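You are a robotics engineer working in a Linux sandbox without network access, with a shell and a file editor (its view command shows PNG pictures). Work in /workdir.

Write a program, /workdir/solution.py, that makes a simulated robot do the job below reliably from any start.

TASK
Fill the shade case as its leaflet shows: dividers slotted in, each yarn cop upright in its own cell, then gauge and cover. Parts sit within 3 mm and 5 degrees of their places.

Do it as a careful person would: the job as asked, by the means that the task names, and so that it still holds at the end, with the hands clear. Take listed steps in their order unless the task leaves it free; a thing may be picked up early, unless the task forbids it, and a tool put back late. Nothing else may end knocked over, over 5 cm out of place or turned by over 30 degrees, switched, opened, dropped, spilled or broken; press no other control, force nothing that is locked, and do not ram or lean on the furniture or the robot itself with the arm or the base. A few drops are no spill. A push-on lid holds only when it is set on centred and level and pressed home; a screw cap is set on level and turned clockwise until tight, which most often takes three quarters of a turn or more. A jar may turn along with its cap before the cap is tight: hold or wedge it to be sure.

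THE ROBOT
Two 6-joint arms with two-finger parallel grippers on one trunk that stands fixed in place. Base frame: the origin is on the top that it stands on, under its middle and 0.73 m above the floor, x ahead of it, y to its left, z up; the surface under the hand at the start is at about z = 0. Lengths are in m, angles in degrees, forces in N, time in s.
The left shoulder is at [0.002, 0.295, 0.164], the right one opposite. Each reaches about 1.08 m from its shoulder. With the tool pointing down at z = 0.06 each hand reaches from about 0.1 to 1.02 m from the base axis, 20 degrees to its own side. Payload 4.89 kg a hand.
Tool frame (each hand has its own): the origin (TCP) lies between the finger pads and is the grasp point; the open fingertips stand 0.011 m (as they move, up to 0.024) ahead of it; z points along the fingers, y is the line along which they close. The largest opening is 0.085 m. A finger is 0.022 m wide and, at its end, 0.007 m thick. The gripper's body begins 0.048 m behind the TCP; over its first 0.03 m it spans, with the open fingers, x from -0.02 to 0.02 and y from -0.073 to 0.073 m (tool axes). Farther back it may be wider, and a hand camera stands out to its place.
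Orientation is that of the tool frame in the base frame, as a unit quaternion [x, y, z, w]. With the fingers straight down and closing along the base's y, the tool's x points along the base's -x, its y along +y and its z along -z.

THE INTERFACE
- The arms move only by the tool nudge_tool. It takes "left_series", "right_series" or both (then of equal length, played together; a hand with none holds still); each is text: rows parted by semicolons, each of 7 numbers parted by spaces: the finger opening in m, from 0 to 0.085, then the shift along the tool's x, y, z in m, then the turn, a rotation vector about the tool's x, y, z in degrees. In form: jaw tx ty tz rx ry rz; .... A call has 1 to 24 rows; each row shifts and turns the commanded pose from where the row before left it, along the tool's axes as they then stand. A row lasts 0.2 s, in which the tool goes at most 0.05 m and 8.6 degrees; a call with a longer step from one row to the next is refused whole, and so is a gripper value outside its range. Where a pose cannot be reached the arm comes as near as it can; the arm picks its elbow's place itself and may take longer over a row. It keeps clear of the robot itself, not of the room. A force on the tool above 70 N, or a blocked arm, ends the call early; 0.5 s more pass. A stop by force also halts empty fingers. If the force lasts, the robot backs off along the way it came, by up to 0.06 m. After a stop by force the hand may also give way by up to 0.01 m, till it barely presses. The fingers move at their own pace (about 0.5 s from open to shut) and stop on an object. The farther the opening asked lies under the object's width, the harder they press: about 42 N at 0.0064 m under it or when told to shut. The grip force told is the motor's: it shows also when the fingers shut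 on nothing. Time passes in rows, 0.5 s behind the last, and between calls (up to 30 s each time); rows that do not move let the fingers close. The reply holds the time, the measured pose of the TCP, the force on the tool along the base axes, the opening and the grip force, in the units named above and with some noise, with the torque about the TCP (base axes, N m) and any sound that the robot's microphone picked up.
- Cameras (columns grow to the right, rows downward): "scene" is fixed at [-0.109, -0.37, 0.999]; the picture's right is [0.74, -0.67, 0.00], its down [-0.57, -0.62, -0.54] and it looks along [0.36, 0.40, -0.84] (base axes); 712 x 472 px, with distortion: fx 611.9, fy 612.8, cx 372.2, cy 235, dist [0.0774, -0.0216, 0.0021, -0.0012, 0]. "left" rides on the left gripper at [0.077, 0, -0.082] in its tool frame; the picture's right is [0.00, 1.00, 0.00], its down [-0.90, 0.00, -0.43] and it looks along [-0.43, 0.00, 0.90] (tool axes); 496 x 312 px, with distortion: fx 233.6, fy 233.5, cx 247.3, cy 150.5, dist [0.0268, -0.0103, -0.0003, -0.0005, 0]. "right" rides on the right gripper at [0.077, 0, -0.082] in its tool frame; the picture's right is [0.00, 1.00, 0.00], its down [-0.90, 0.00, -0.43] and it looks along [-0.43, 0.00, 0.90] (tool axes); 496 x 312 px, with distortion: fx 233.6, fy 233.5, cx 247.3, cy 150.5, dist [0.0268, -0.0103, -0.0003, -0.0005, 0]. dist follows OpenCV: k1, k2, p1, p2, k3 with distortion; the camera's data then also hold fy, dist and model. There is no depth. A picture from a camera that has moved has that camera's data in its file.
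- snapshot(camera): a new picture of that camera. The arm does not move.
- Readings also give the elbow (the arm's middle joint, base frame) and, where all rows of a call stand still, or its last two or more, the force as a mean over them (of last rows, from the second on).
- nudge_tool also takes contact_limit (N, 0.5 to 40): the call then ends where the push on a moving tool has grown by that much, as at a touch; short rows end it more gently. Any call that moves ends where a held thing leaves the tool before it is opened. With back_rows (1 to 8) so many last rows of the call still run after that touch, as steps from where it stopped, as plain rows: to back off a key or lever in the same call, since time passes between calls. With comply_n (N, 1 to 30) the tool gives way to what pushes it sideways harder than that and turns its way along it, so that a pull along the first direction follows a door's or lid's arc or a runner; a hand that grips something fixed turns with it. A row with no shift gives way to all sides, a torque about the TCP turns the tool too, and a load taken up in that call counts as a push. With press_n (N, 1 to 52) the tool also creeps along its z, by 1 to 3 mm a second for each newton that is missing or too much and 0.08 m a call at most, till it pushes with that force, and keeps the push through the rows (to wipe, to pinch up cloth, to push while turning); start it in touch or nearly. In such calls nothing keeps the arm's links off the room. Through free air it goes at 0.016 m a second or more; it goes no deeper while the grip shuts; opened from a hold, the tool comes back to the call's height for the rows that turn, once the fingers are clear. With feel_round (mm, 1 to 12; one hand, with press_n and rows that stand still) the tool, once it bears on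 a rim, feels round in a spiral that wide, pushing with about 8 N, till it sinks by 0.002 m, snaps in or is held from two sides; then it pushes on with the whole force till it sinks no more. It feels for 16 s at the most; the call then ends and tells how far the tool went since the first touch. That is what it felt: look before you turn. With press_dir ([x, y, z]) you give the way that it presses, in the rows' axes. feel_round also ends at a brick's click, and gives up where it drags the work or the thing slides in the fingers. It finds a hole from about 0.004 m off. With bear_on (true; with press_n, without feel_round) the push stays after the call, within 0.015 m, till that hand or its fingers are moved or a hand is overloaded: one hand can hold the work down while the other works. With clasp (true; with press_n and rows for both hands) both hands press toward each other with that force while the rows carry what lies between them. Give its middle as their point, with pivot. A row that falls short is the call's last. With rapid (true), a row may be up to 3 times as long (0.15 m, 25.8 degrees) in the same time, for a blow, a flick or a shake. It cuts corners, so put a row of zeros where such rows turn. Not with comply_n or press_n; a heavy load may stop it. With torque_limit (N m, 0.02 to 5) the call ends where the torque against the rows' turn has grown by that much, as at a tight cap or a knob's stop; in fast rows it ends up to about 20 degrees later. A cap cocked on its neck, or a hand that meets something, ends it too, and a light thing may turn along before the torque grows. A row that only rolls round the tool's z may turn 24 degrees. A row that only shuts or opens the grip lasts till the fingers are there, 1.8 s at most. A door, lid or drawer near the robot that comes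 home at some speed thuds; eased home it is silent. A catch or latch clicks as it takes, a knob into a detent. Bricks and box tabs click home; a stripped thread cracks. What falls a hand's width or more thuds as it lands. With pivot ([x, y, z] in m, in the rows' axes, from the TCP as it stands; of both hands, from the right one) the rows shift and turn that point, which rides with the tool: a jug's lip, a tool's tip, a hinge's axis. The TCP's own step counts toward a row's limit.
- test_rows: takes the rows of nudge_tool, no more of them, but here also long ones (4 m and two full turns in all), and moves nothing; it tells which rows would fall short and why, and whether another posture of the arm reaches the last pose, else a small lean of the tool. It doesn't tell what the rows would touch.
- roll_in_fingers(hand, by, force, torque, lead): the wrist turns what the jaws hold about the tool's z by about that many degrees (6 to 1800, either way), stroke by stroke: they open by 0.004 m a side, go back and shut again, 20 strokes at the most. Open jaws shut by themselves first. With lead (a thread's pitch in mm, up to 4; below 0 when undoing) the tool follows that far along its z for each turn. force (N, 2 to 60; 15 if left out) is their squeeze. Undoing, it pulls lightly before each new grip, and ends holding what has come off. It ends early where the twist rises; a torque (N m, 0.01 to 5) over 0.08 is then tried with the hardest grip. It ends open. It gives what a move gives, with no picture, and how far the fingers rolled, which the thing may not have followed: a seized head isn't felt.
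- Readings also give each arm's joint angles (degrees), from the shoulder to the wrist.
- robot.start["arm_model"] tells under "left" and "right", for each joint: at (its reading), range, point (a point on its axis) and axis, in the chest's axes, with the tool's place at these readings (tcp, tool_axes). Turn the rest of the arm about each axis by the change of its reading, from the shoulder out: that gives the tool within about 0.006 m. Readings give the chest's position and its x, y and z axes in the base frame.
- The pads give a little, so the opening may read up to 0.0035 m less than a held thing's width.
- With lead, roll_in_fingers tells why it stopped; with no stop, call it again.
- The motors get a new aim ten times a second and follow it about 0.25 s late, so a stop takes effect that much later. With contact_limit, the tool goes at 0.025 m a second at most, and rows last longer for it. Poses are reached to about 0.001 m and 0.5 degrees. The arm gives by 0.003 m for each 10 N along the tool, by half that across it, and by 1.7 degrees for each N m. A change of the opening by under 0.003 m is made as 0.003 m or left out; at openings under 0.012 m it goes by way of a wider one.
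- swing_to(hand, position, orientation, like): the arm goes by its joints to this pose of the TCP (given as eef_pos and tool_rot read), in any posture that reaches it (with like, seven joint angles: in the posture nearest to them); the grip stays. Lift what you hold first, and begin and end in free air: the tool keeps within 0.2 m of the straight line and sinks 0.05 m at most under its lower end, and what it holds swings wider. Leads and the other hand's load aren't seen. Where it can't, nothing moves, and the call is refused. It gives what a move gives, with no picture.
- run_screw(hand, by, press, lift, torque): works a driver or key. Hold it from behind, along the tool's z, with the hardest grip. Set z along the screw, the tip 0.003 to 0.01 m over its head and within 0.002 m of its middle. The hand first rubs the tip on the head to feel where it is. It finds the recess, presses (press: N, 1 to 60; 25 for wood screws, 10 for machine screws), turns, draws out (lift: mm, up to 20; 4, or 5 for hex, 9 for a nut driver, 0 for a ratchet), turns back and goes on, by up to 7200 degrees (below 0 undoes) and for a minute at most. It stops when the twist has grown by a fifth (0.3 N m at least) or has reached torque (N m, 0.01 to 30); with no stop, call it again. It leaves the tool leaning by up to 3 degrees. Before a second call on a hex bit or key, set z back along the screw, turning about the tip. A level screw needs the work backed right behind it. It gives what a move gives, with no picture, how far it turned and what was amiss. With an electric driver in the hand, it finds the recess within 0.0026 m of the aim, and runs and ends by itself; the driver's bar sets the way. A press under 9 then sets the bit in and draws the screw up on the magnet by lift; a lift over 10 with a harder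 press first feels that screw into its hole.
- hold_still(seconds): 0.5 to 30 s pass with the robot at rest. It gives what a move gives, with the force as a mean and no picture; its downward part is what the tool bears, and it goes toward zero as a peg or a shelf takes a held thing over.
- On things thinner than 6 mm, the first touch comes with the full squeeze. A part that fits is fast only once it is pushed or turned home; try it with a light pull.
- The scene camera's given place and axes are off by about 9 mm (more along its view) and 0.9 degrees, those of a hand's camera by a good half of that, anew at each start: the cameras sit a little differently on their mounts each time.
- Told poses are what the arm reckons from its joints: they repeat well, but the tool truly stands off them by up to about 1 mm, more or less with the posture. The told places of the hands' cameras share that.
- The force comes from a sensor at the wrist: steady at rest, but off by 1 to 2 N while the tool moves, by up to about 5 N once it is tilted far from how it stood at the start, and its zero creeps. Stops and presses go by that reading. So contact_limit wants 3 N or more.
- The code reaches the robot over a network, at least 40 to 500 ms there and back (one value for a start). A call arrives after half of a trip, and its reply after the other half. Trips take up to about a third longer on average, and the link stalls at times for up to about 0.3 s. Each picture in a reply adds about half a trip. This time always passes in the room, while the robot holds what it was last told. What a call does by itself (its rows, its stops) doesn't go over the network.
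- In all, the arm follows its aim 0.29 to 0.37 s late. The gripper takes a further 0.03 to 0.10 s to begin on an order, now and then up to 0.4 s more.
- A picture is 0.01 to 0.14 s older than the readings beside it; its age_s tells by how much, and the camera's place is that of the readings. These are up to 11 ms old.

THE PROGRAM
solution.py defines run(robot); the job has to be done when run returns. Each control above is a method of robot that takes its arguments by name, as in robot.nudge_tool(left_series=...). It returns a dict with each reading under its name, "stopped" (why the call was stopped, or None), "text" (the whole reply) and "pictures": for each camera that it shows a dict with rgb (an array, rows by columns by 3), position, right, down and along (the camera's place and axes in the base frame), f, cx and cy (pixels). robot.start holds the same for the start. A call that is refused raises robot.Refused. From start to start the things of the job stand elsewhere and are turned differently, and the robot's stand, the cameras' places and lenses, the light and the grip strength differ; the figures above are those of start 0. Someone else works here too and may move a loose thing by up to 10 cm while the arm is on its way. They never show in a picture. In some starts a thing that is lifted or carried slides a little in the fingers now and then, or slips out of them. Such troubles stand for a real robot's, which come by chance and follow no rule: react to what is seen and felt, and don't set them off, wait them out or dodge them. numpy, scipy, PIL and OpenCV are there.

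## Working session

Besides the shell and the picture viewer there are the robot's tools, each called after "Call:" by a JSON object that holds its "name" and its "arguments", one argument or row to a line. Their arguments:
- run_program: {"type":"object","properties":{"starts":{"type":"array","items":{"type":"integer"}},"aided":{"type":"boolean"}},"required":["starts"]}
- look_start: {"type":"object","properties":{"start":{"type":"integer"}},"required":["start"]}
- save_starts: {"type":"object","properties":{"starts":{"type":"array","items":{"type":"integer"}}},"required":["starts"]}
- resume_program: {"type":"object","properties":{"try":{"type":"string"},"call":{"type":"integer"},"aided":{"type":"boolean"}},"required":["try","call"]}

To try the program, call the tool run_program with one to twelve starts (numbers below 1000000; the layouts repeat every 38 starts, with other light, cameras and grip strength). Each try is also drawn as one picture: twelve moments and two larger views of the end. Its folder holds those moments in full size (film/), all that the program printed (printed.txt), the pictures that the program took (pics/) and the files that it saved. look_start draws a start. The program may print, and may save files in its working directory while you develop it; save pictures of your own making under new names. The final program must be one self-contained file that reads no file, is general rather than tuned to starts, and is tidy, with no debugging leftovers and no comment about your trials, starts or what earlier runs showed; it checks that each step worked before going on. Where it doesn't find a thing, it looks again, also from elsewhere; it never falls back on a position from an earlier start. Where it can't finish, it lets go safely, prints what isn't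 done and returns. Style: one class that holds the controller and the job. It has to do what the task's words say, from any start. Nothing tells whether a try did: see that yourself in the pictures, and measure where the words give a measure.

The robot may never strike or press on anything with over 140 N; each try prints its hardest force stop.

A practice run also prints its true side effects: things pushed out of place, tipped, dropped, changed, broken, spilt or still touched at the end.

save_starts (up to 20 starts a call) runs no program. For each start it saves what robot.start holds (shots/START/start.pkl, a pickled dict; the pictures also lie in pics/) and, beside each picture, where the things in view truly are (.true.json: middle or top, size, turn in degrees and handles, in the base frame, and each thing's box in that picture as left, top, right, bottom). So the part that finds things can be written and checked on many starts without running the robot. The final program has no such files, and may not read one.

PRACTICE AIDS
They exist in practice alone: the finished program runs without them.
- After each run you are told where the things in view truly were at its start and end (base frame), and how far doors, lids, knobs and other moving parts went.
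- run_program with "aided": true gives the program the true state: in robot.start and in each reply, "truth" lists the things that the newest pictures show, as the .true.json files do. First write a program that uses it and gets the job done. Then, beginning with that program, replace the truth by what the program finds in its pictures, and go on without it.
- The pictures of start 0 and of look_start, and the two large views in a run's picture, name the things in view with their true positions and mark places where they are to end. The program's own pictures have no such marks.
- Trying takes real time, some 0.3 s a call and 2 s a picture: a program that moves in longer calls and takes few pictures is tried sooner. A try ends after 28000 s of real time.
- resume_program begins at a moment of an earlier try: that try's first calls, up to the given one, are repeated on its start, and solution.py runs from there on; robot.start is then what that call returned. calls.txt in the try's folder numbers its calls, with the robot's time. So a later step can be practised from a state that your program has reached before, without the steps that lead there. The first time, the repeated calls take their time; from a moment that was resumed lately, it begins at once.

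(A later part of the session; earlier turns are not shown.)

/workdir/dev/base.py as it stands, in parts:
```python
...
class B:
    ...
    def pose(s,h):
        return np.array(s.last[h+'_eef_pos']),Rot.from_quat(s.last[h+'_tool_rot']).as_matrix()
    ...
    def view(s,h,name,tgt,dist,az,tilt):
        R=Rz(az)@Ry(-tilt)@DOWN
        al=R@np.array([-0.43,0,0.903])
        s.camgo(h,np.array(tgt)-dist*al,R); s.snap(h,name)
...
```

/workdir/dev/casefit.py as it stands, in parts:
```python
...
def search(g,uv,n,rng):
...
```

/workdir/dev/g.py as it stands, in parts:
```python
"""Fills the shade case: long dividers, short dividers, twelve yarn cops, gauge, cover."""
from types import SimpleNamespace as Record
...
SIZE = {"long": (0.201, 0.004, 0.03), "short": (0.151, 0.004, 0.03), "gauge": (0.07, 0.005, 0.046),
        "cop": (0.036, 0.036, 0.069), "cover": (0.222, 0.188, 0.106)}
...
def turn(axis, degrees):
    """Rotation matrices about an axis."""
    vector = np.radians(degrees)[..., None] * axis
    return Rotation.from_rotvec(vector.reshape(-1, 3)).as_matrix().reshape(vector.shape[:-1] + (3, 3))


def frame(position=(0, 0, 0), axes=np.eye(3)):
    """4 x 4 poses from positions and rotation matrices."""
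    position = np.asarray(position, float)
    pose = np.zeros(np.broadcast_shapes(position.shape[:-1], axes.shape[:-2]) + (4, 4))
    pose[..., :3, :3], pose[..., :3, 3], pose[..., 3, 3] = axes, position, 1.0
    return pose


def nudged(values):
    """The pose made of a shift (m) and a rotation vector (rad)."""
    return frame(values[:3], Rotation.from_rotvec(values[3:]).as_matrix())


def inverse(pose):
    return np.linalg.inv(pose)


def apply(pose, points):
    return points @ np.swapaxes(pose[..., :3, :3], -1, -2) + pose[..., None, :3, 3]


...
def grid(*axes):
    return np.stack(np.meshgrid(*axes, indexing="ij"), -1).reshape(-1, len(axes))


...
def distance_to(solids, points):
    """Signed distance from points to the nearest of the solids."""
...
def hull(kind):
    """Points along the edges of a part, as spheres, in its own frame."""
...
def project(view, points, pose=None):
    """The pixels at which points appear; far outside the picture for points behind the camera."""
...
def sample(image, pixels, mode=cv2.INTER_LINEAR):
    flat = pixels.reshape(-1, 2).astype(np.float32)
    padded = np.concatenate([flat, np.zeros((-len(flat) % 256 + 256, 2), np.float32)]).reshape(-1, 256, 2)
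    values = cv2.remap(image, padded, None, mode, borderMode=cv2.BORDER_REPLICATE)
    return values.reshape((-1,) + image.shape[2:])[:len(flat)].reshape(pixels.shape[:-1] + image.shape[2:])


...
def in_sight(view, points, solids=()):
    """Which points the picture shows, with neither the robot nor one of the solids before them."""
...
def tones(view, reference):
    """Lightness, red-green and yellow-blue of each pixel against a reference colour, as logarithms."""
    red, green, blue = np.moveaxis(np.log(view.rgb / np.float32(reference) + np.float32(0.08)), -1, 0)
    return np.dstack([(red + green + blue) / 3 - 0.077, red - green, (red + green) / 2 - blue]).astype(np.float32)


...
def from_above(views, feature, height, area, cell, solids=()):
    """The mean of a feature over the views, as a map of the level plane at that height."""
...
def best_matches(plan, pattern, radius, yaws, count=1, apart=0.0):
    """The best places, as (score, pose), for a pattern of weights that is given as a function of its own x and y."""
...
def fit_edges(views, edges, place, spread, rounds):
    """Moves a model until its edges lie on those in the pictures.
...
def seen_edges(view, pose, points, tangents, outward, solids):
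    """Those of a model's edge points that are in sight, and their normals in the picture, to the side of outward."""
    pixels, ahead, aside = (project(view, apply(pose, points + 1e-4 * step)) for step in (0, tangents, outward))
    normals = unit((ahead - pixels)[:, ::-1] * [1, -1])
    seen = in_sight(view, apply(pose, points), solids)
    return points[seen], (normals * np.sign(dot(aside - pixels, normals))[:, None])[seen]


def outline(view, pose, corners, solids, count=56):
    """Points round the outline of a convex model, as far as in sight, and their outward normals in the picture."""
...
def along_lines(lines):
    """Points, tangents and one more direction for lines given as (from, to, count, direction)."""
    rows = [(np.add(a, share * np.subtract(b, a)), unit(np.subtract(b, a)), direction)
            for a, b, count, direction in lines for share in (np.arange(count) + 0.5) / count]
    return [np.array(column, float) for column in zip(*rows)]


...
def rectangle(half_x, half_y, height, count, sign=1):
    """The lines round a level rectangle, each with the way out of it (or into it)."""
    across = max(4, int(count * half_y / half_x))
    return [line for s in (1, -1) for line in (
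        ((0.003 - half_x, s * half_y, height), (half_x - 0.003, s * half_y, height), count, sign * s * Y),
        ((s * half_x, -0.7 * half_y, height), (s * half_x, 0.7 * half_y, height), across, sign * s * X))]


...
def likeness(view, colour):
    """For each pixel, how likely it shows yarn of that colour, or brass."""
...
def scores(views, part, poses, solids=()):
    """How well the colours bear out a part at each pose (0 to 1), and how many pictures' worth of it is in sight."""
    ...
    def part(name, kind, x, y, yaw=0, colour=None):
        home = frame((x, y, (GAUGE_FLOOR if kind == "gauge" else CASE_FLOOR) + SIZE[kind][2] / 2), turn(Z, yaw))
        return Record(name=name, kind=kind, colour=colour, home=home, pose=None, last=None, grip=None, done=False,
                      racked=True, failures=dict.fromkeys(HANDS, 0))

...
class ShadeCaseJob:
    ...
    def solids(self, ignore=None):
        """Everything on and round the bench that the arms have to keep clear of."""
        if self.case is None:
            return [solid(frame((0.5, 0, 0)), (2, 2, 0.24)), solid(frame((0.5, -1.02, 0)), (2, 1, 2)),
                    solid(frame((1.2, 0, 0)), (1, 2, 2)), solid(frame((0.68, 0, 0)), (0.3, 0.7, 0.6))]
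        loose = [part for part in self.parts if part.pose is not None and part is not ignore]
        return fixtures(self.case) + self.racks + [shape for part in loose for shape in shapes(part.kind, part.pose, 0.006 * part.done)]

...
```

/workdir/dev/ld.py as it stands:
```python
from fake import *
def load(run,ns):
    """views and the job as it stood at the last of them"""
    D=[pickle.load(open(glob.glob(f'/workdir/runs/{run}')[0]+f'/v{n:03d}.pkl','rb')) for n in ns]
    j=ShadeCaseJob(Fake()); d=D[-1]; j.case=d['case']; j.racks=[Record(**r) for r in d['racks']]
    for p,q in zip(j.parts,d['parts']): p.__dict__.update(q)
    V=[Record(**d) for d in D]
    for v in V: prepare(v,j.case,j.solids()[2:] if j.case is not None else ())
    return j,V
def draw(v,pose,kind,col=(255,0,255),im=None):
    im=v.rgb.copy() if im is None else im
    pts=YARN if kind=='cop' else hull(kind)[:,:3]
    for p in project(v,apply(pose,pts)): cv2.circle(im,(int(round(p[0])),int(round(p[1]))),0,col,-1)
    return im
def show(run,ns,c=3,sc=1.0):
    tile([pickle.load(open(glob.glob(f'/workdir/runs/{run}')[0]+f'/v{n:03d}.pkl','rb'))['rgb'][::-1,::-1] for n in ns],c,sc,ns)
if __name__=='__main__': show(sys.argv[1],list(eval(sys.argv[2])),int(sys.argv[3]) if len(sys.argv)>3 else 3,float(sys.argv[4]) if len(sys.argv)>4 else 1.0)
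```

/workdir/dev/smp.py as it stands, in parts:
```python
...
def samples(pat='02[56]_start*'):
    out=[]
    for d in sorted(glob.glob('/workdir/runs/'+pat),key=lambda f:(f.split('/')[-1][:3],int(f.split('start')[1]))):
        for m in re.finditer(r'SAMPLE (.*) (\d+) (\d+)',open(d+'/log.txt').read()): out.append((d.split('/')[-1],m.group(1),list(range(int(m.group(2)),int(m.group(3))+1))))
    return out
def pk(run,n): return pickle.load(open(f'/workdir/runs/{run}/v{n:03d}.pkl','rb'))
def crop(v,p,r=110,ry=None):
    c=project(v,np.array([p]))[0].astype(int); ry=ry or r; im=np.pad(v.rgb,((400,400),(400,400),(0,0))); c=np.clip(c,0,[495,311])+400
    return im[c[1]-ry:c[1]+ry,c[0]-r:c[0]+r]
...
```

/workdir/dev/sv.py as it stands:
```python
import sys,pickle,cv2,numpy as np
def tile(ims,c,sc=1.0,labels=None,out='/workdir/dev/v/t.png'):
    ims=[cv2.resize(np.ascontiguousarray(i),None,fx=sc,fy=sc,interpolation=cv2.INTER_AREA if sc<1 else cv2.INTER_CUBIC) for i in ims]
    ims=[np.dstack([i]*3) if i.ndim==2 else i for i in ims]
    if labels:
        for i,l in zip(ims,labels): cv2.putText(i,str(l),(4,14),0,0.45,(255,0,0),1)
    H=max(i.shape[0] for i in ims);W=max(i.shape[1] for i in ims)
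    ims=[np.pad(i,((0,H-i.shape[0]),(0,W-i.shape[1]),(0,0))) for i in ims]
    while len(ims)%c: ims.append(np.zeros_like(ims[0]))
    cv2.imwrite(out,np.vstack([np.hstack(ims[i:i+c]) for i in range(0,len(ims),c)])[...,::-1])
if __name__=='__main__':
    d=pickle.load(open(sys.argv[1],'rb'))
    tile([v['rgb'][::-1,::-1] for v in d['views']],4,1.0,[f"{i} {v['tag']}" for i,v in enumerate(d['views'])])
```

View /workdir/dev/v/t.png

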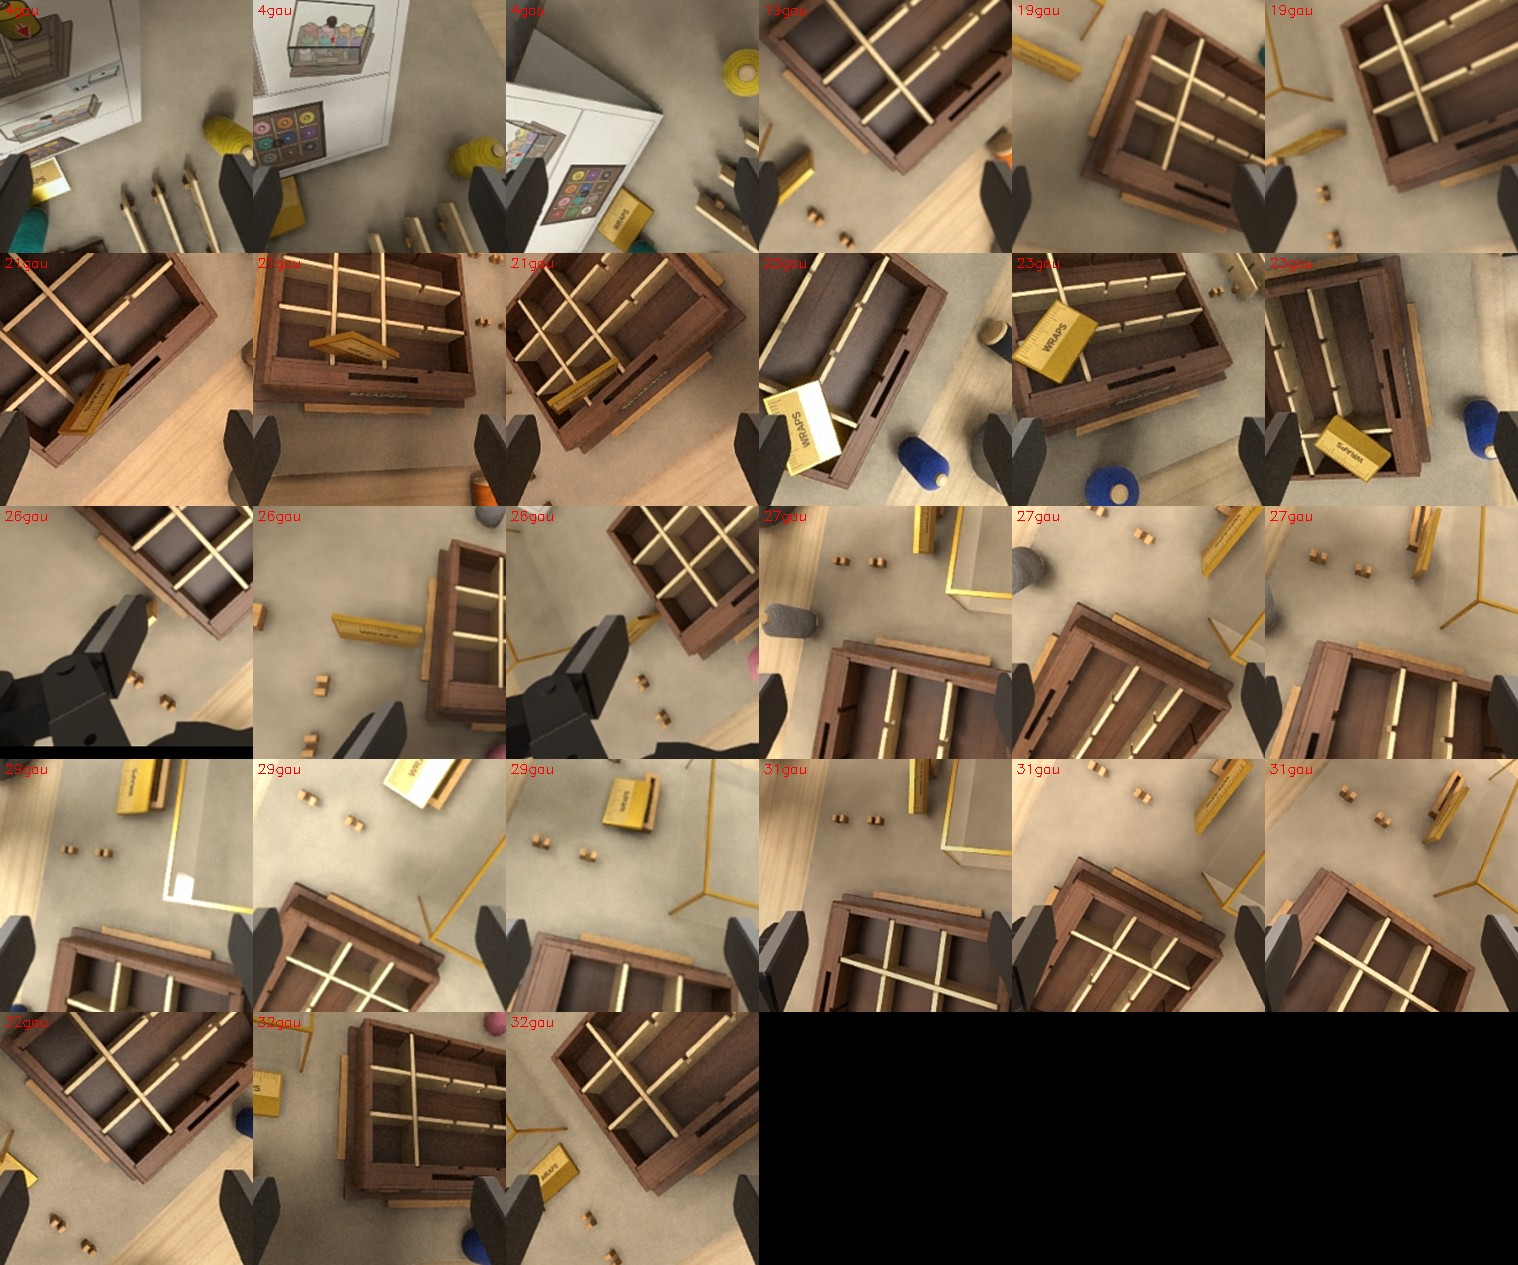

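```bash
cd /workdir/dev; cat > /tmp/a.py <<'E'
from smp import *
ims=[];lab=[]
for run in ('027_start40','027_start41','027_start48'):
    for n in (17,18):
        d=pk(run,n); v=Record(**d); p=d['case'][:3,3]+(-0.0256,0.30,0.036)
        ims.append(crop(v,p,45)); lab.append(f"{run[9:]} {(v.pose[:3,3]-p)[0]:.2f}")
for run,n,c in (('026_start23',None,None),):
    S=[s for s in samples() if s[0]==run and 'gauge' in s[1]][0]
    v=Record(**pk(run,S[2][1])); ims.append(v.rgb[:,:])
tile(ims[:6],6,2.6,lab)
E
PYTHONPATH=. python /tmp/a.py
```

```text
Traceback (most recent call last):
  File "/tmp/a.py", line 1, in <module>
    from smp import *
  File "/workdir/dev/smp.py", line 1, in <module>
    from ld import *
  File "/workdir/dev/ld.py", line 1, in <module>
    from fake import *
  File "/workdir/dev/fake.py", line 1, in <module>
    from off import *
  File "/workdir/dev/off.py", line 4, in <module>
    from g import *
  File "/workdir/dev/g.py", line 4, in <module>
    import cv2
ModuleNotFoundError: No module named 'cv2'
```

View /workdir/dev/v/t.png

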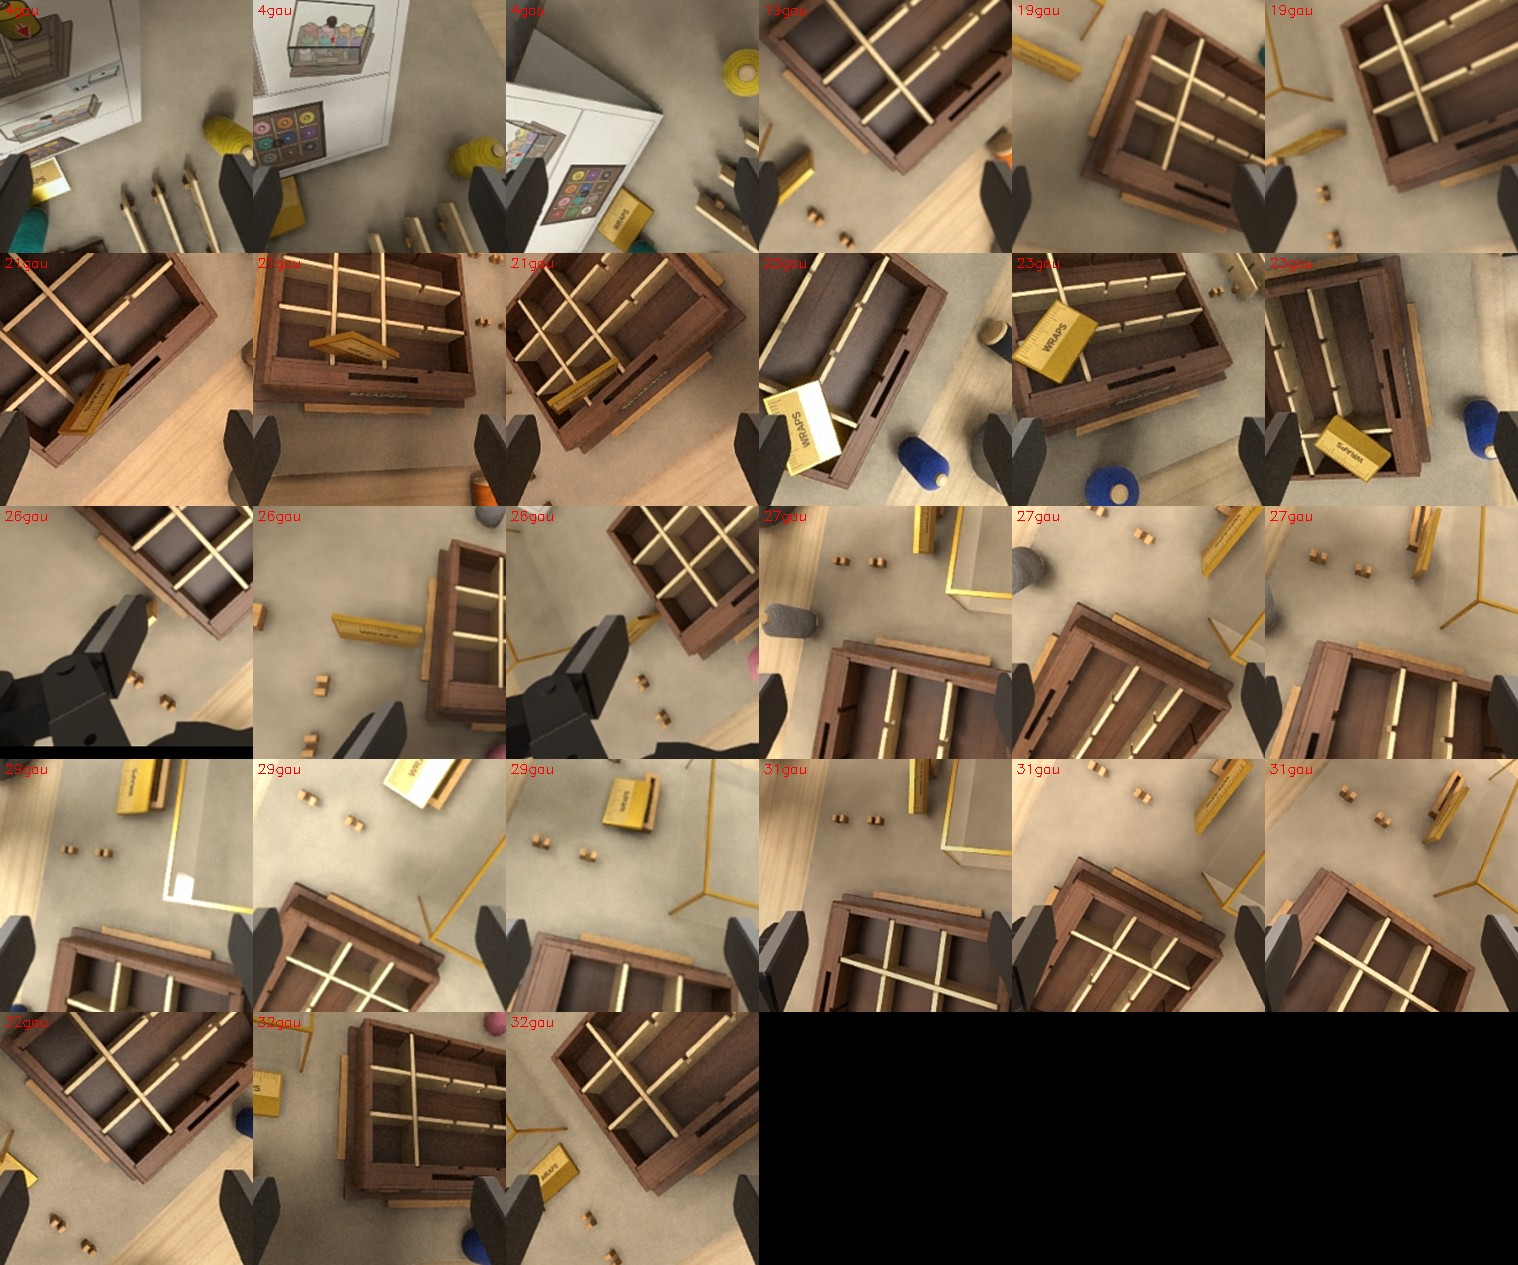

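```bash
cd /workdir/dev; cat > /usr/local/bin/pd <<'E' 2>/dev/null || echo nowrite
E
cat > /workdir/dev/pd <<'E'
#!/bin/bash
cd /workdir/dev; PYTHONPATH=/workdir/dev:$PYTHONPATH python "$@"
E
chmod +x pd; rm -f /usr/local/bin/pd; ./pd /tmp/a.py; cat off.py | head -20; cat ed.py
```

```text
nowrite
import sys,glob,pickle,time,os; sys.path.insert(0,'/workdir/dev')
src=''.join(open(f).read() for f in sorted(glob.glob('/workdir/src/*.py')))
open('/workdir/dev/g.py','w').write(src)
from g import *
from sv import tile
np.set_printoptions(suppress=True,precision=2,linewidth=200)
def surveys():
    for f in sorted(glob.glob('/workdir/runs/01[12]_start*/survey.pkl'),key=lambda f:int(f.split('start')[1].split('/')[0])):
        d=pickle.load(open(f,'rb')); d['views']=[Record(**v) for v in d['views']]; d['n']=int(f.split('start')[1].split('/')[0]); yield d
def prep(v):
    v.depth=free_sight(v,None); v.light=((cv2.cvtColor(v.rgb,cv2.COLOR_RGB2GRAY)/np.float32(255))**2.2).astype('f4')
    ref=np.median(v.rgb[v.depth>1],0); v.light/=np.float32((ref.mean()/255)**2.2*2.5); v.tones=tones(v,ref)
def yaw(T): return np.degrees(np.arctan2(T[1,0],T[0,0]))
COL='red pink orange yellow green teal blue purple white grey brown black'.split()
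def tpose(t):
    if 'cop' not in t['name']: return frame(t['centre'],turn(Z,t['yaw']))
    if t['centre'][2]<0.03: return frame(t['centre'],turn(Z,t['yaw']-90)@turn(Y,90))
    return frame(t['centre'])
def ready():
    if os.path.exists('/tmp/ready.pkl'): return pickle.load(open('/tmp/ready.pkl','rb'))
import os; os.chdir('/workdir')
def sub(f,a,b):
    s=open(f).read(); assert a in s,(f,a); open(f,'w').write(s.replace(a,b,1))
def cut(f,a,b,new):
    s=open(f).read(); i=s.index(a); k=s.index(b,i) if b else len(s); open(f,'w').write(s[:i]+new+s[k:])
HEAD,GEOM,IMG,CASE,LOOKS,KIT,GRIPS,MOTION,PLAN,TRACK,JOB=['src/'+f for f in sorted(os.listdir('src'))][:11]; TAIL='dev/tail.py'bash: /usr/local/bin/pd: No such file or directory
```

View /workdir/dev/v/t.png

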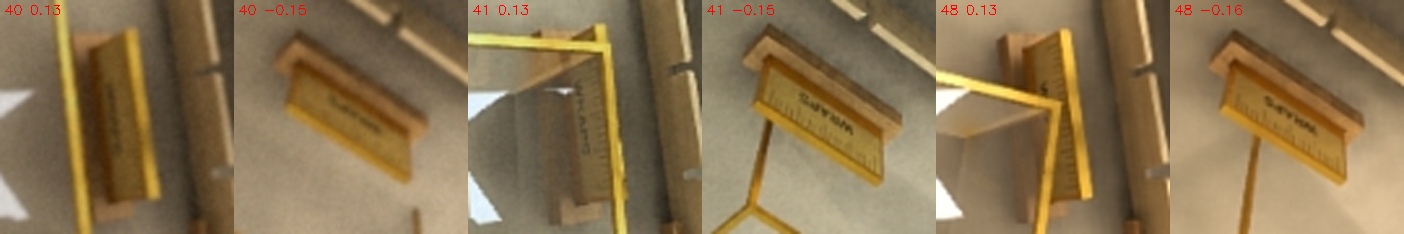

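```bash
cd /workdir/dev; cat > t_fall.py <<'E'
from smp import *
import g
def cases(pat,key):
    for run,name,ns in samples(pat):
        if not re.search(key,name): continue
        j,V=load(run,ns); p=[q for q in j.parts if q.name==name][0]
        for q in j.parts:
            if q.pose is not None and q.pose[2,3]<-0.1: q.pose=None; q.dummy=True
        k={'long':'long div','short':'short div'}.get(p.kind,p.kind)
        T=[t for v in V for t in v.truth if k in t['name'] and not any(q.pose is not None and q.kind==p.kind and np.linalg.norm(q.pose[:3,3]-t['centre'])<.004 for q in j.parts)]
        T=sorted(T,key=lambda t:np.linalg.norm(np.subtract(t['centre'],p.last[:3,3])))
        yield run,j,V,p,(T[0] if T else None)
def box(v,pose,kind,col=(255,0,255),im=None):
    im=v.rgb.copy() if im is None else im
    c=grid(*np.outer(SIZE[kind],[-.5,.5])); px=project(v,apply(pose,c))
    for a in range(8):
        for b in range(a):
            if (c[a]!=c[b]).sum()==1: cv2.line(im,tuple(int(round(x*16)) for x in px[a]),tuple(int(round(x*16)) for x in px[b]),(0,255,0) if min(c[a,2],c[b,2])>0 else col,1,cv2.LINE_AA,4)
    return im
def tilt(T): return np.degrees(np.arccos(np.clip(T[2,2],-1,1)))
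E
cat > /tmp/a.py <<'E'
from t_fall import *
def paint(view,colour,parts):
    for p in parts:
        c=grid(*np.outer(np.add(SIZE[p.kind],0.004),[-.5,.5]))
        cv2.fillConvexPoly(likeness(view,colour),cv2.convexHull(project(view,apply(p.pose,c)).astype('i4')),0)
def starts(views,part,area):
    L=SIZE[part.kind][0]/2
    def pattern(x,y): return (x<L)*(1.0*(y<0.008)-((y>0.03)&(y<0.04)))
    out=[]
    for h in (0.015,0.04,0.065):
        plan=from_above(views,lambda v:likeness(v,part.colour),h,area,0.004)
        out+=best_matches(plan,pattern,L+0.02,np.arange(-90,90,6),2,L)
    return sorted(out,key=lambda m:-m[0])
for run,j,V,p,t in cases('02[56]_*','div'):
    p.colour='wood'; t0=time.time()
    for v in V: paint(v,'wood',[q for q in j.parts if q.pose is not None and q.kind in('long','short')])
    area=np.repeat(p.last[:2,3],2)+[-.3,.3,-.3,.3]
    S=starts(V,p,area)
    print(run,p.kind,t and (t['centre'],t['yaw'],t['tilt']),[f'{s:.2f} {np.linalg.norm((T[:3,3]-t["centre"])[:2])*1e3:.0f} h{T[2,3]*1e3:.0f}' if t else f'{s:.2f}' for s,T in S[:4]],f'{time.time()-t0:.1f}')
E
./pd /tmp/a.py
```

```text
025_start0 long ([0.319, 0.094, 0.036], -85.0, 91) ['0.94 8 h40', '0.92 0 h15', '0.69 4 h65', '0.50 110 h40'] 0.3
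025_start2 long ([0.303, 0.265, 0.011], -87.0, 90) ['0.85 310 h40', '0.85 5 h15', '0.75 322 h40', '0.59 11 h15'] 0.3
025_start5 long ([0.204, 0.237, 0.024], -90.0, 0) ['0.78 321 h40', '0.74 339 h15', '0.61 1 h15', '0.51 267 h40'] 0.3
025_start6 long ([0.251, 0.287, 0.024], -90.0, 0) ['0.67 1 h15', '0.62 259 h40', '0.58 252 h65', '0.54 280 h15'] 0.3
025_start9 long ([0.3, 0.287, 0.024], -90.0, 0) ['0.54 271 h65', '0.53 3 h15', '0.51 260 h40', '0.49 285 h15'] 0.3
025_start12 long ([0.343, 0.222, 0.046], -91.0, 13) ['0.60 273 h65', '0.59 304 h65', '0.55 315 h40', '0.49 2 h40'] 0.4
025_start14 long ([0.326, 0.201, 0.049], -90.0, 15) ['0.67 272 h65', '0.55 27 h40', '0.51 275 h65', '0.43 87 h15'] 0.3
025_start18 long ([0.323, 0.252, 0.035], -90.0, 2) ['0.66 349 h65', '0.61 261 h65', '0.60 6 h40', '0.49 18 h15'] 0.3
025_start20 long ([0.309, 0.154, 0.049], -92.0, 15) ['0.53 55 h40', '0.51 313 h65', '0.47 4 h65', '0.44 260 h15'] 0.3
025_start22 long ([0.398, 0.076, 0.039], -94.0, 91) ['0.93 5 h40', '0.90 5 h15', '0.75 3 h65', '0.55 73 h40'] 0.3
025_start25 long ([0.308, 0.248, 0.028], -90.0, 2) ['0.74 314 h65', '0.65 280 h40', '0.55 336 h65', '0.52 1 h40'] 0.3
025_start30 long ([0.343, 0.273, 0.046], -90.0, 13) ['0.62 268 h65', '0.58 3 h40', '0.55 249 h15', '0.49 273 h15'] 0.3
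026_start4 short ([0.371, -0.146, 0.024], 0.0, 0) ['0.71 6 h15', '0.58 6 h40', '0.36 77 h15', '0.31 268 h40'] 0.3
026_start19 short ([0.422, -0.237, 0.018], 0.0, 61) ['0.98 3 h15', '0.76 10 h40', '0.51 74 h15', '0.49 233 h65'] 0.3
026_start21 short ([0.419, -0.186, 0.024], 0.0, 0) ['0.77 323 h15', '0.75 299 h40', '0.74 7 h15', '0.68 4 h40'] 0.3
026_start23 short ([0.371, -0.21, 0.026], 0.0, 0) ['0.73 3 h15', '0.69 1 h40', '0.57 397 h65', '0.56 349 h40'] 0.3
026_start24 short ([0.351, -0.095, 0.051], 0.0, 90) ['0.73 10 h40', '0.72 2 h65', '0.52 6 h40', '0.48 11 h15'] 0.3
026_start26 short ([0.419, -0.2, 0.026], 0.0, 0) ['0.68 3 h15', '0.64 1 h40', '0.52 235 h15', '0.42 275 h40'] 0.3
026_start27 short ([0.419, -0.151, 0.026], 0.0, 0) ['0.74 2 h15', '0.72 2 h40', '0.50 280 h15', '0.49 330 h65'] 0.3
026_start29 short ([0.419, -0.12, 0.026], 0.0, 0) ['0.73 3 h15', '0.65 2 h40', '0.48 239 h65', '0.46 338 h65'] 0.3
026_start31 short ([0.421, -0.135, 0.019], 0.0, 58) ['0.95 1 h15', '0.70 12 h40', '0.49 75 h15', '0.43 369 h40'] 0.3
026_start32 short ([0.421, -0.183, 0.018], 0.0, 61) ['0.88 13 h15', '0.82 13 h40', '0.59 276 h15', '0.46 245 h40'] 0.3
```

```bash
cd /workdir/dev; cat >> t_fall.py <<'E'
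def paint(view,colour,parts):
    for p in parts:
        c=grid(*np.outer(np.add(SIZE[p.kind],0.004),[-.5,.5]))
        cv2.fillConvexPoly(likeness(view,colour),cv2.convexHull(project(view,apply(p.pose,c)).astype('i4')),0)
def starts(views,part,area):
    L=SIZE[part.kind][0]/2
    def pattern(x,y): return (x<L)*(1.0*(y<0.008)-((y>0.03)&(y<0.04)))
    out=[]
    for h in (0.015,0.04,0.065):
        plan=from_above(views,lambda v:likeness(v,part.colour),h,area,0.004)
        plan.values*=np.minimum(sum(in_sight(v,plan.points) for v in views)/np.float32(3),1)
        out+=best_matches(plan,pattern,L+0.02,np.arange(-90,90,6),2,L)
    return sorted(out,key=lambda m:-m[0])
def climb2(rate, starts, spread, count, scales=(1,.7,.5,.35,.25,.17,.12)):
    random, best = np.random.default_rng(0), starts
    for scale in scales:
        trials = np.r_[best, best[np.arange(count) % len(best)] + random.normal(0, scale, (count, len(spread))) * spread]
        marks = rate(trials)
        best = trials[np.argsort(-marks)[:4]]
    return marks.max(), best[0]
def anyhow(views,part,start,solids):
    def poses(r): return start@frame(r[:,:3],turn(Z,r[:,3])@turn(Y,r[:,4])@turn(X,r[:,5]))
    def rate(r): return scores(views,part,poses(r),solids)[0]
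    s,row=climb2(rate,grid([0],[0],[0],[0],[-12,0,12],np.arange(-60,91,30)),(0.012,0.004,0.008,3,4,15),100)
    return s,poses(row[None])[0]
def sil(views,part,pose,solids,chan,least):
    middle=frame(pose[:3,3]); C=grid(*np.outer(SIZE[part.kind],[-.5,.5]))
    def place(values,view): return middle@nudged(values[:6])@inverse(middle)@pose,view.pose
    def edges(view,at): return [(chan(view),least,*outline(view,at,C,solids,90))]
    values,met,tried=fit_edges(views,edges,place,[0.004]*3+[0.15]*3,((4,4),(0,3),(0,2)))
    return Record(pose=place(values,views[0])[0],share=met/max(tried,1),tried=tried)
E
cat > /tmp/a.py <<'E'
from t_fall import *
for run,j,V,p,t in cases('02[56]_*','div'):
    p.colour='wood'; t0=time.time()
    for v in V: paint(v,'wood',[q for q in j.parts if q.pose is not None and q.kind in('long','short')])
    area=np.repeat(p.last[:2,3],2)+[-.3,.3,-.3,.3]
    S=starts(V,p,area); R=[]
    sol=[s for s in j.solids()[2:] if not any(s is r for r in j.racks)]
    for s,T in S[:4]:
        near=[x for x in sol[3:] if distance_to([x],apply(T,hull(p.kind)[:,:3])).min()<0.03]
        sc,P=anyhow(V,p,T,near); f=sil(V,p,P,sol,lambda v:v.wood,0.02); w=scores(V,p,f.pose[None],near)
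        R.append((w[0][0]*f.share*min(w[1][0]/2.5,1),sc,w[0][0],w[1][0],f,P))
    R.sort(key=lambda r:-r[0]); m,sc,s2,w,f,P=R[0]
    other=[r[0] for r in R if np.linalg.norm(r[4].pose[:3,3]-f.pose[:3,3])>.03]
    print(run[9:],p.kind,f'm{m:.2f} sc{sc:.2f}/{s2:.2f} w{w:.1f} sh{f.share:.2f}',(P[:3,3]-t['centre'])*1e3,(f.pose[:3,3]-t['centre'])*1e3,f"tilt {t['tilt']} {tilt(P):.0f} {tilt(f.pose):.0f}",f'other{max(other+[0]):.2f} {time.time()-t0:.0f}s')
E
sed -i 's/precision=2/precision=1/' off.py; ./pd /tmp/a.py
```

```text
0 long m0.68 sc0.91/0.81 w6.0 sh0.85 [0.6 4.2 5.2] [ 0.1  0.2 -0.1] tilt 91 93 90 other0.36 2s
2 long m0.55 sc0.78/0.77 w5.9 sh0.71 [-0.3 -5.2  3.3] [-1.4  0.9 -0.6] tilt 90 88 86 other0.10 2s
5 long m0.38 sc0.65/0.62 w6.0 sh0.61 [ 1.   0.3 -0.1] [ 0.1  0.4 -1.7] tilt 0 5 2 other0.32 2s
6 long m0.36 sc0.69/0.63 w5.9 sh0.57 [ 0.4  0.3 -2.2] [-0.4 -1.  -0.1] tilt 0 7 4 other0.03 1s
9 long m0.38 sc0.67/0.63 w5.9 sh0.61 [ 2.2  0.1 -1.4] [ 1.8 -1.2 -3. ] tilt 0 8 4 other0.04 1s
12 long m0.24 sc0.53/0.48 w5.9 sh0.51 [ 1.3  1.4 -1.5] [-0.2 -1.4 -0.9] tilt 13 16 13 other0.10 1s
14 long m0.13 sc0.54/0.40 w4.9 sh0.31 [  4.3 100.9 -26. ] [  3.4  99.5 -30.2] tilt 15 50 41 other0.11 2s
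18 long m0.09 sc0.53/0.33 w5.6 sh0.26 [ 4.8 -7.9  2.4] [ 9.  -8.2  0.4] tilt 2 96 100 other0.08 1s
20 long m0.30 sc0.75/0.45 w1.7 sh1.00 [284.8 123.7  18.3] [280.6 123.8  18.8] tilt 15 54 56 other0.24 1s
22 long m0.71 sc0.92/0.85 w5.8 sh0.84 [0.3 4.6 5.9] [ 0.6  0.3 -0.9] tilt 91 94 80 other0.45 2s
25 long m0.42 sc0.63/0.57 w5.9 sh0.73 [1.3 3.4 1.8] [ 1.8 -0.8  0.5] tilt 2 4 2 other0.04 1s
30 long m0.30 sc0.57/0.51 w6.0 sh0.59 [-0.3  2.2 -2.3] [0.7 0.7 1.6] tilt 13 14 13 other0.09 1s
4 short m0.45 sc0.71/0.66 w5.4 sh0.69 [-0.1 -0.5 -4.4] [ 0.4 -1.7 -6.1] tilt 0 8 3 other0.06 1s
19 short m0.42 sc0.86/0.75 w6.0 sh0.55 [ 0.2 -1.8  0.8] [ 1.4  0.4 -1.3] tilt 61 60 61 other0.16 1s
21 short m0.45 sc0.73/0.66 w6.0 sh0.69 [1. 1. 0.] [ 0.9 -0.4  0.4] tilt 0 2 1 other0.11 1s
23 short m0.49 sc0.73/0.72 w6.0 sh0.68 [ 1.  -0.4  0.8] [ 0.8 -1.  -1.7] tilt 0 3 3 other0.40 1s
24 short m0.48 sc0.73/0.65 w6.0 sh0.74 [-2.6  0.3  3. ] [ 0.5 -0.  -0.7] tilt 90 93 92 other0.27 2s
26 short m0.39 sc0.66/0.62 w6.0 sh0.62 [ 1.1 -0.6 -3.4] [ 1.4 -0.3 -3.4] tilt 0 5 6 other0.15 1s
27 short m0.13 sc0.56/0.39 w6.0 sh0.35 [ 4.9 -2.5 -4.2] [ 1.2 -4.8 -8.2] tilt 0 74 51 other0.12 1s
29 short m0.51 sc0.72/0.72 w6.0 sh0.71 [-0.  -1.5  0.4] [-0.1 -1.3 -0.7] tilt 0 7 2 other0.01 1s
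31 short m0.47 sc0.79/0.81 w6.0 sh0.58 [-0.5  1.1 -4.7] [ 0.8  0.3 -2.4] tilt 58 77 116 other0.16 1s
32 short m0.29 sc0.78/0.51 w2.8 sh0.57 [-2.  -0.4  7. ] [-0.4 -2.1 -0.7] tilt 61 51 58 other0.13 1s
```

```bash
cd /workdir/dev; cat > /tmp/a.py <<'E'
from t_fall import *
ims=[]
g8=lambda a:np.repeat(np.clip(a*255,0,255).astype('u1')[...,None],3,2)
for run,j,V,p,t in cases('02[56]_*','div'):
    if run[:3]+run[9:] not in ('02514','02518','0264','02627'): continue
    for v in V[3:5]:
        likeness(v,'wood')
        for im in (v.rgb,g8(v.wood*2.5+.25),g8(likeness(v,'wood'))):
            w=Record(**{**vars(v),'rgb':im}); ims.append(crop(w,t['centre'],120,100))
tile(ims,6,1.05)
E
./pd /tmp/a.py && echo ok
```

```text
ok
```

View /workdir/dev/v/t.png

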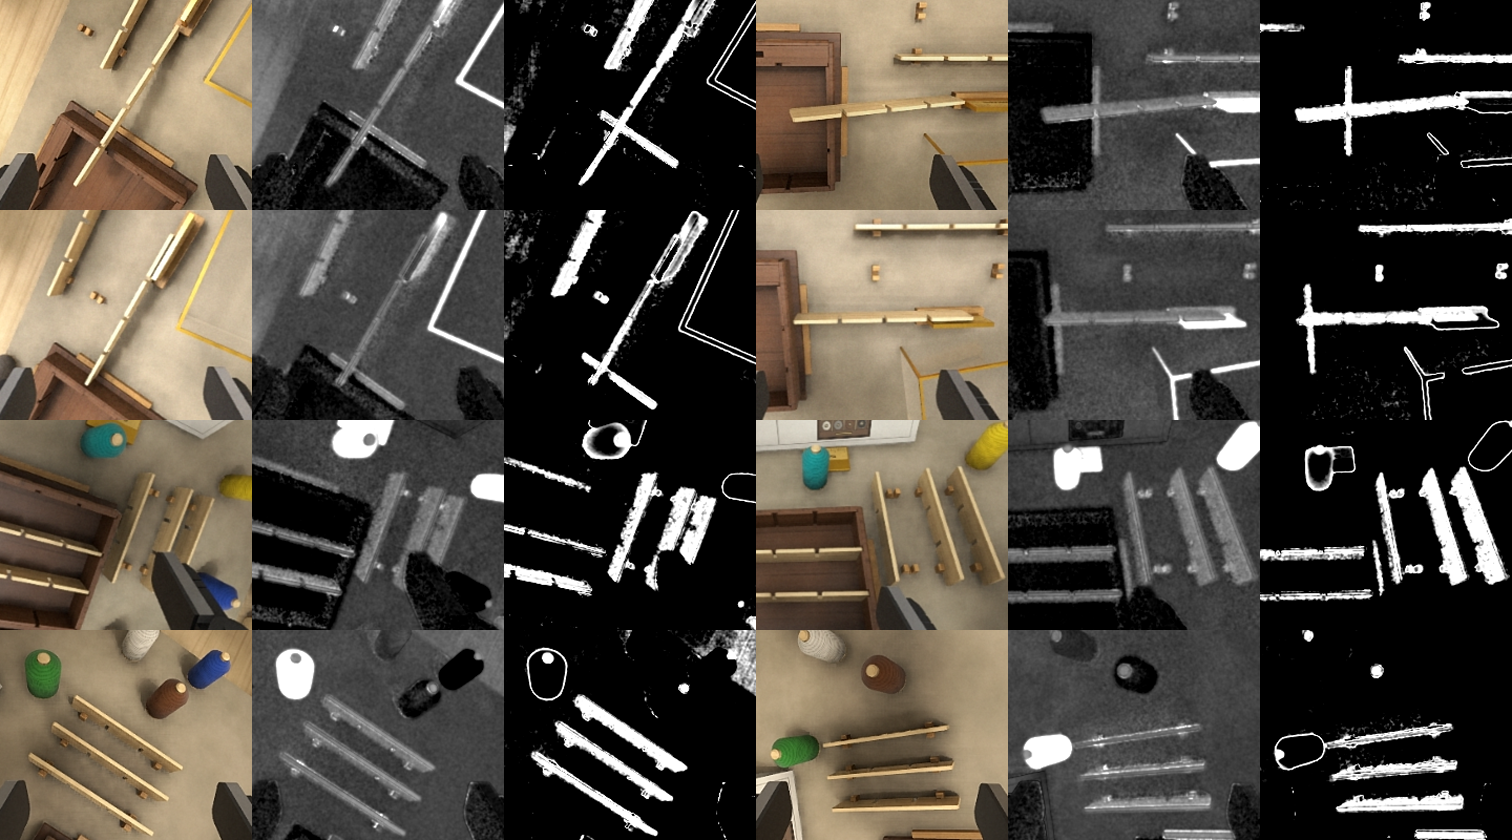

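```bash
cd /workdir/dev; cat >> t_fall.py <<'E'
def upper_face(kind,pose):
    axes=max(turn(X,np.arange(0,360,90)),key=lambda a:(pose[:3,:3]@a)[2,2])
    return [v@axes.T for v in along_lines(rectangle(*np.abs(SIZE[kind]@axes)/2,24))]
def sil2(views,part,pose,solids,chan,least,face=True):
    middle=frame(pose[:3,3]); C=grid(*np.outer(SIZE[part.kind],[-.5,.5]))
    def place(values,view): return middle@nudged(values[:6])@inverse(middle)@pose,view.pose
    def edges(view,at): return [(chan(view),least,*outline(view,at,C,solids,40 if face else 80))]+[(view.light,0.02,*seen_edges(view,at,*upper_face(part.kind,at),solids))]*face
    values,met,tried=fit_edges(views,edges,place,[0.004]*3+[0.15]*3,((4,4),(0,3),(0,2)))
    return Record(pose=place(values,views[0])[0],share=met/max(tried,1),tried=tried)
def anyhow2(views,part,start,solids,roll):
    def poses(r): return start@frame(r[:,:3],turn(Z,r[:,3])@turn(Y,r[:,4])@turn(X,r[:,5]))
    def rate(r): return scores(views,part,poses(r),solids)[0]
    s,row=climb2(rate,grid([-.03,0,.03],[0],[0],[0],[-12,0,12],[roll]),(0.015,0.004,0.008,3,4,8),60,(1,.8,.6,.4,.25,.15))
    return s,poses(row[None])[0]
MARKS={'long':grid([-.05,0,.05],[.002],[.006,.01,.0145]),'short':grid([-.025,.025],[.002],[-.006,-.01,-.0145])}
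def marks(views,part,pose,solids):
    vals=[]
    for v in views:
        P=MARKS[part.kind]*[1,np.sign((v.pose[:3,3]-pose[:3,3])@pose[:3,1]),1]
        P=P[in_sight(v,apply(pose,P),solids)]
        L=sample(v.tones[...,0],project(v,apply(pose,P[:,None]+np.outer([-.008,-.0015,0,.0015,.008],X))))
        vals+=list(L[:,::4].min(1)-L[:,1:4].min(1))
    return np.mean(vals+[0])
E
cat > /tmp/a.py <<'E'
from t_fall import *
out=[]
for run,j,V,p,t in cases('02[56]_*','div'):
    p.colour='wood'; t0=time.time()
    for v in V: paint(v,'wood',[q for q in j.parts if q.pose is not None and q.kind in('long','short')])
    area=np.repeat(p.last[:2,3],2)+[-.3,.3,-.3,.3]
    S=starts(V,p,area); R=[]
    sol=[s for s in j.solids()[2:] if not any(s is r for r in j.racks)]
    for s,T in S[:4]:
      near=[x for x in sol[3:] if distance_to([x],apply(T,hull(p.kind)[:,:3])).min()<0.03]
      for roll in (0,50,-50,90):
        sc,P=anyhow2(V,p,T,near,roll); R.append((sc,P,near))
    R.sort(key=lambda r:-r[0]); Q=[]
    for sc,P,near in R[:6]:
        f=sil2(V,p,P,sol,lambda v:v.wood,0.02); w=scores(V,p,f.pose[None],near)
        Q.append((w[0][0]*f.share*min(w[1][0]/2.5,1),sc,w[0][0],w[1][0],f,P))
    R=Q;R.sort(key=lambda r:-r[0]); m,sc,s2,w,f,P=R[0]
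    other=[r[0] for r in R if np.linalg.norm(r[4].pose[:3,3]-f.pose[:3,3])>.03]
    up=f.pose if f.pose[2,2]>0 else f.pose@frame(axes=turn(X,180))
    print(run[9:],p.kind,f'm{m:.2f} sc{sc:.2f}/{s2:.2f} w{w:.1f} sh{f.share:.2f}',(f.pose[:3,3]-t['centre'])*1e3,f"tilt {t['tilt']} {tilt(P):.0f} {tilt(f.pose):.0f}",f'other{max(other+[0]):.2f} {time.time()-t0:.0f}s',f'marks {marks(V,p,up,sol):.2f} {marks(V,p,up@frame(axes=turn(X,180)),sol):.2f}')
E
./pd /tmp/a.py
```

```text
0 long m0.57 sc0.87/0.81 w6.0 sh0.70 [-0.1  0.4 -0.9] tilt 91 72 89 other0.07 4s marks -0.01 1.22
2 long m0.59 sc0.74/0.79 w5.9 sh0.75 [-0.1 -0.5 -0.1] tilt 90 64 89 other0.00 3s marks -0.02 0.66
5 long m0.51 sc0.64/0.63 w6.0 sh0.81 [ 0.3  0.1 -0.7] tilt 0 5 2 other0.24 3s marks 0.18 -0.02
6 long m0.48 sc0.67/0.60 w5.9 sh0.80 [-1.1 -0.7 -1.1] tilt 0 1 1 other0.00 2s marks 0.24 -0.00
9 long m0.50 sc0.66/0.63 w5.9 sh0.80 [ 1.9 -0.8 -1.8] tilt 0 9 4 other0.00 3s marks 0.27 -0.04
12 long m0.16 sc0.51/0.48 w2.6 sh0.33 [-277.7   26.9   11.3] tilt 13 33 32 other0.10 2s marks -0.01 -0.02
14 long m0.30 sc0.53/0.51 w6.0 sh0.60 [ 0.5 -5.5  1. ] tilt 15 12 15 other0.15 4s marks -0.04 -0.00
18 long m0.33 sc0.51/0.47 w5.8 sh0.70 [  0.2 -12.5  -1.3] tilt 2 11 2 other0.07 3s marks -0.04 -0.03
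20 long m0.44 sc0.62/0.62 w5.6 sh0.71 [-0.9  0.9 -1.2] tilt 15 16 15 other0.13 3s marks 0.17 -0.01
22 long m0.66 sc0.91/0.86 w5.8 sh0.77 [ 0.2  1.  -0.7] tilt 91 100 90 other0.14 4s marks 1.75 -0.01
25 long m0.48 sc0.59/0.59 w5.9 sh0.82 [ 1.3  0.1 -0.4] tilt 2 8 3 other0.11 4s marks 0.24 -0.03
30 long m0.43 sc0.56/0.54 w6.0 sh0.79 [-0.  -0.6 -0.1] tilt 13 13 13 other0.16 3s marks 0.22 -0.02
4 short m0.63 sc0.62/0.72 w6.0 sh0.88 [-0.5 -0.4 -0.2] tilt 0 11 1 other0.00 3s marks 0.21 -0.02
19 short m0.62 sc0.83/0.80 w6.0 sh0.77 [-0.1  0.  -1.4] tilt 61 119 113 other0.00 2s marks 0.53 -0.00
21 short m0.54 sc0.72/0.71 w6.0 sh0.76 [ 0.1  0.5 -0.5] tilt 0 5 0 other0.21 2s marks 0.21 0.01
23 short m0.61 sc0.69/0.73 w6.0 sh0.85 [ 0.2 -1.  -0.7] tilt 0 3 3 other0.28 3s marks 0.27 0.00
24 short m0.49 sc0.74/0.66 w6.0 sh0.75 [ 0.1 -0.5 -0.3] tilt 90 89 89 other0.36 4s marks 1.07 -0.01
26 short m0.50 sc0.65/0.62 w6.0 sh0.80 [ 0.8 -1.  -0.4] tilt 0 7 5 other0.35 3s marks 0.12 -0.01
27 short m0.57 sc0.69/0.67 w6.0 sh0.86 [ 0.4 -0.8 -0.9] tilt 0 3 3 other0.00 3s marks 0.24 -0.02
29 short m0.64 sc0.62/0.72 w6.0 sh0.89 [-0.6 -1.2 -0.4] tilt 0 7 2 other0.00 3s marks 0.22 -0.01
31 short m0.63 sc0.82/0.79 w6.0 sh0.79 [ 0.1  1.1 -3.2] tilt 58 60 64 other0.00 2s marks 0.61 -0.01
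32 short m0.38 sc0.75/0.51 w2.9 sh0.75 [-0.7 -0.5  0.8] tilt 61 78 66 other0.00 2s marks 0.99 0.01
```

```bash
cd /workdir/dev; cat > /tmp/a.py <<'E'
from t_fall import *
ims=[]
g8=lambda a:np.repeat(np.clip(a*255,0,255).astype('u1')[...,None],3,2)
for run,j,V,p,t in cases('02[56]_*','gauge'):
    if run[9:] not in ('4','23','29','32','21'): continue
    for v in V[:2]:
        likeness(v,'wood'); L,R,Yb=np.moveaxis(v.tones,-1,0)
        c={'4':(.56,-.03,.01),'23':(.3,.11,.05),'29':(.33,.34,.02),'32':(.33,.25,.01),'21':(.32,.1,.05)}[run[9:]]
        if run[9:]=='4': c=(.53,-.1,.01)
        for im in (v.rgb,g8(likeness(v,'shiny')),g8(v.tones@np.float32([0.4,-1,1])*.7+.2)):
            w=Record(**{**vars(v),'rgb':im}); ims.append(crop(w,c,120,85))
    print(run,len(V),V[0].reference)
tile(ims,6,1.05)
E
./pd /tmp/a.py && echo ok
```

```text
026_start4 6 [149. 137. 113.]
026_start21 6 [190. 155. 121.]
026_start23 6 [179. 164. 137.]
026_start29 6 [198. 182. 150.]
026_start32 6 [180. 159. 129.]
ok
```

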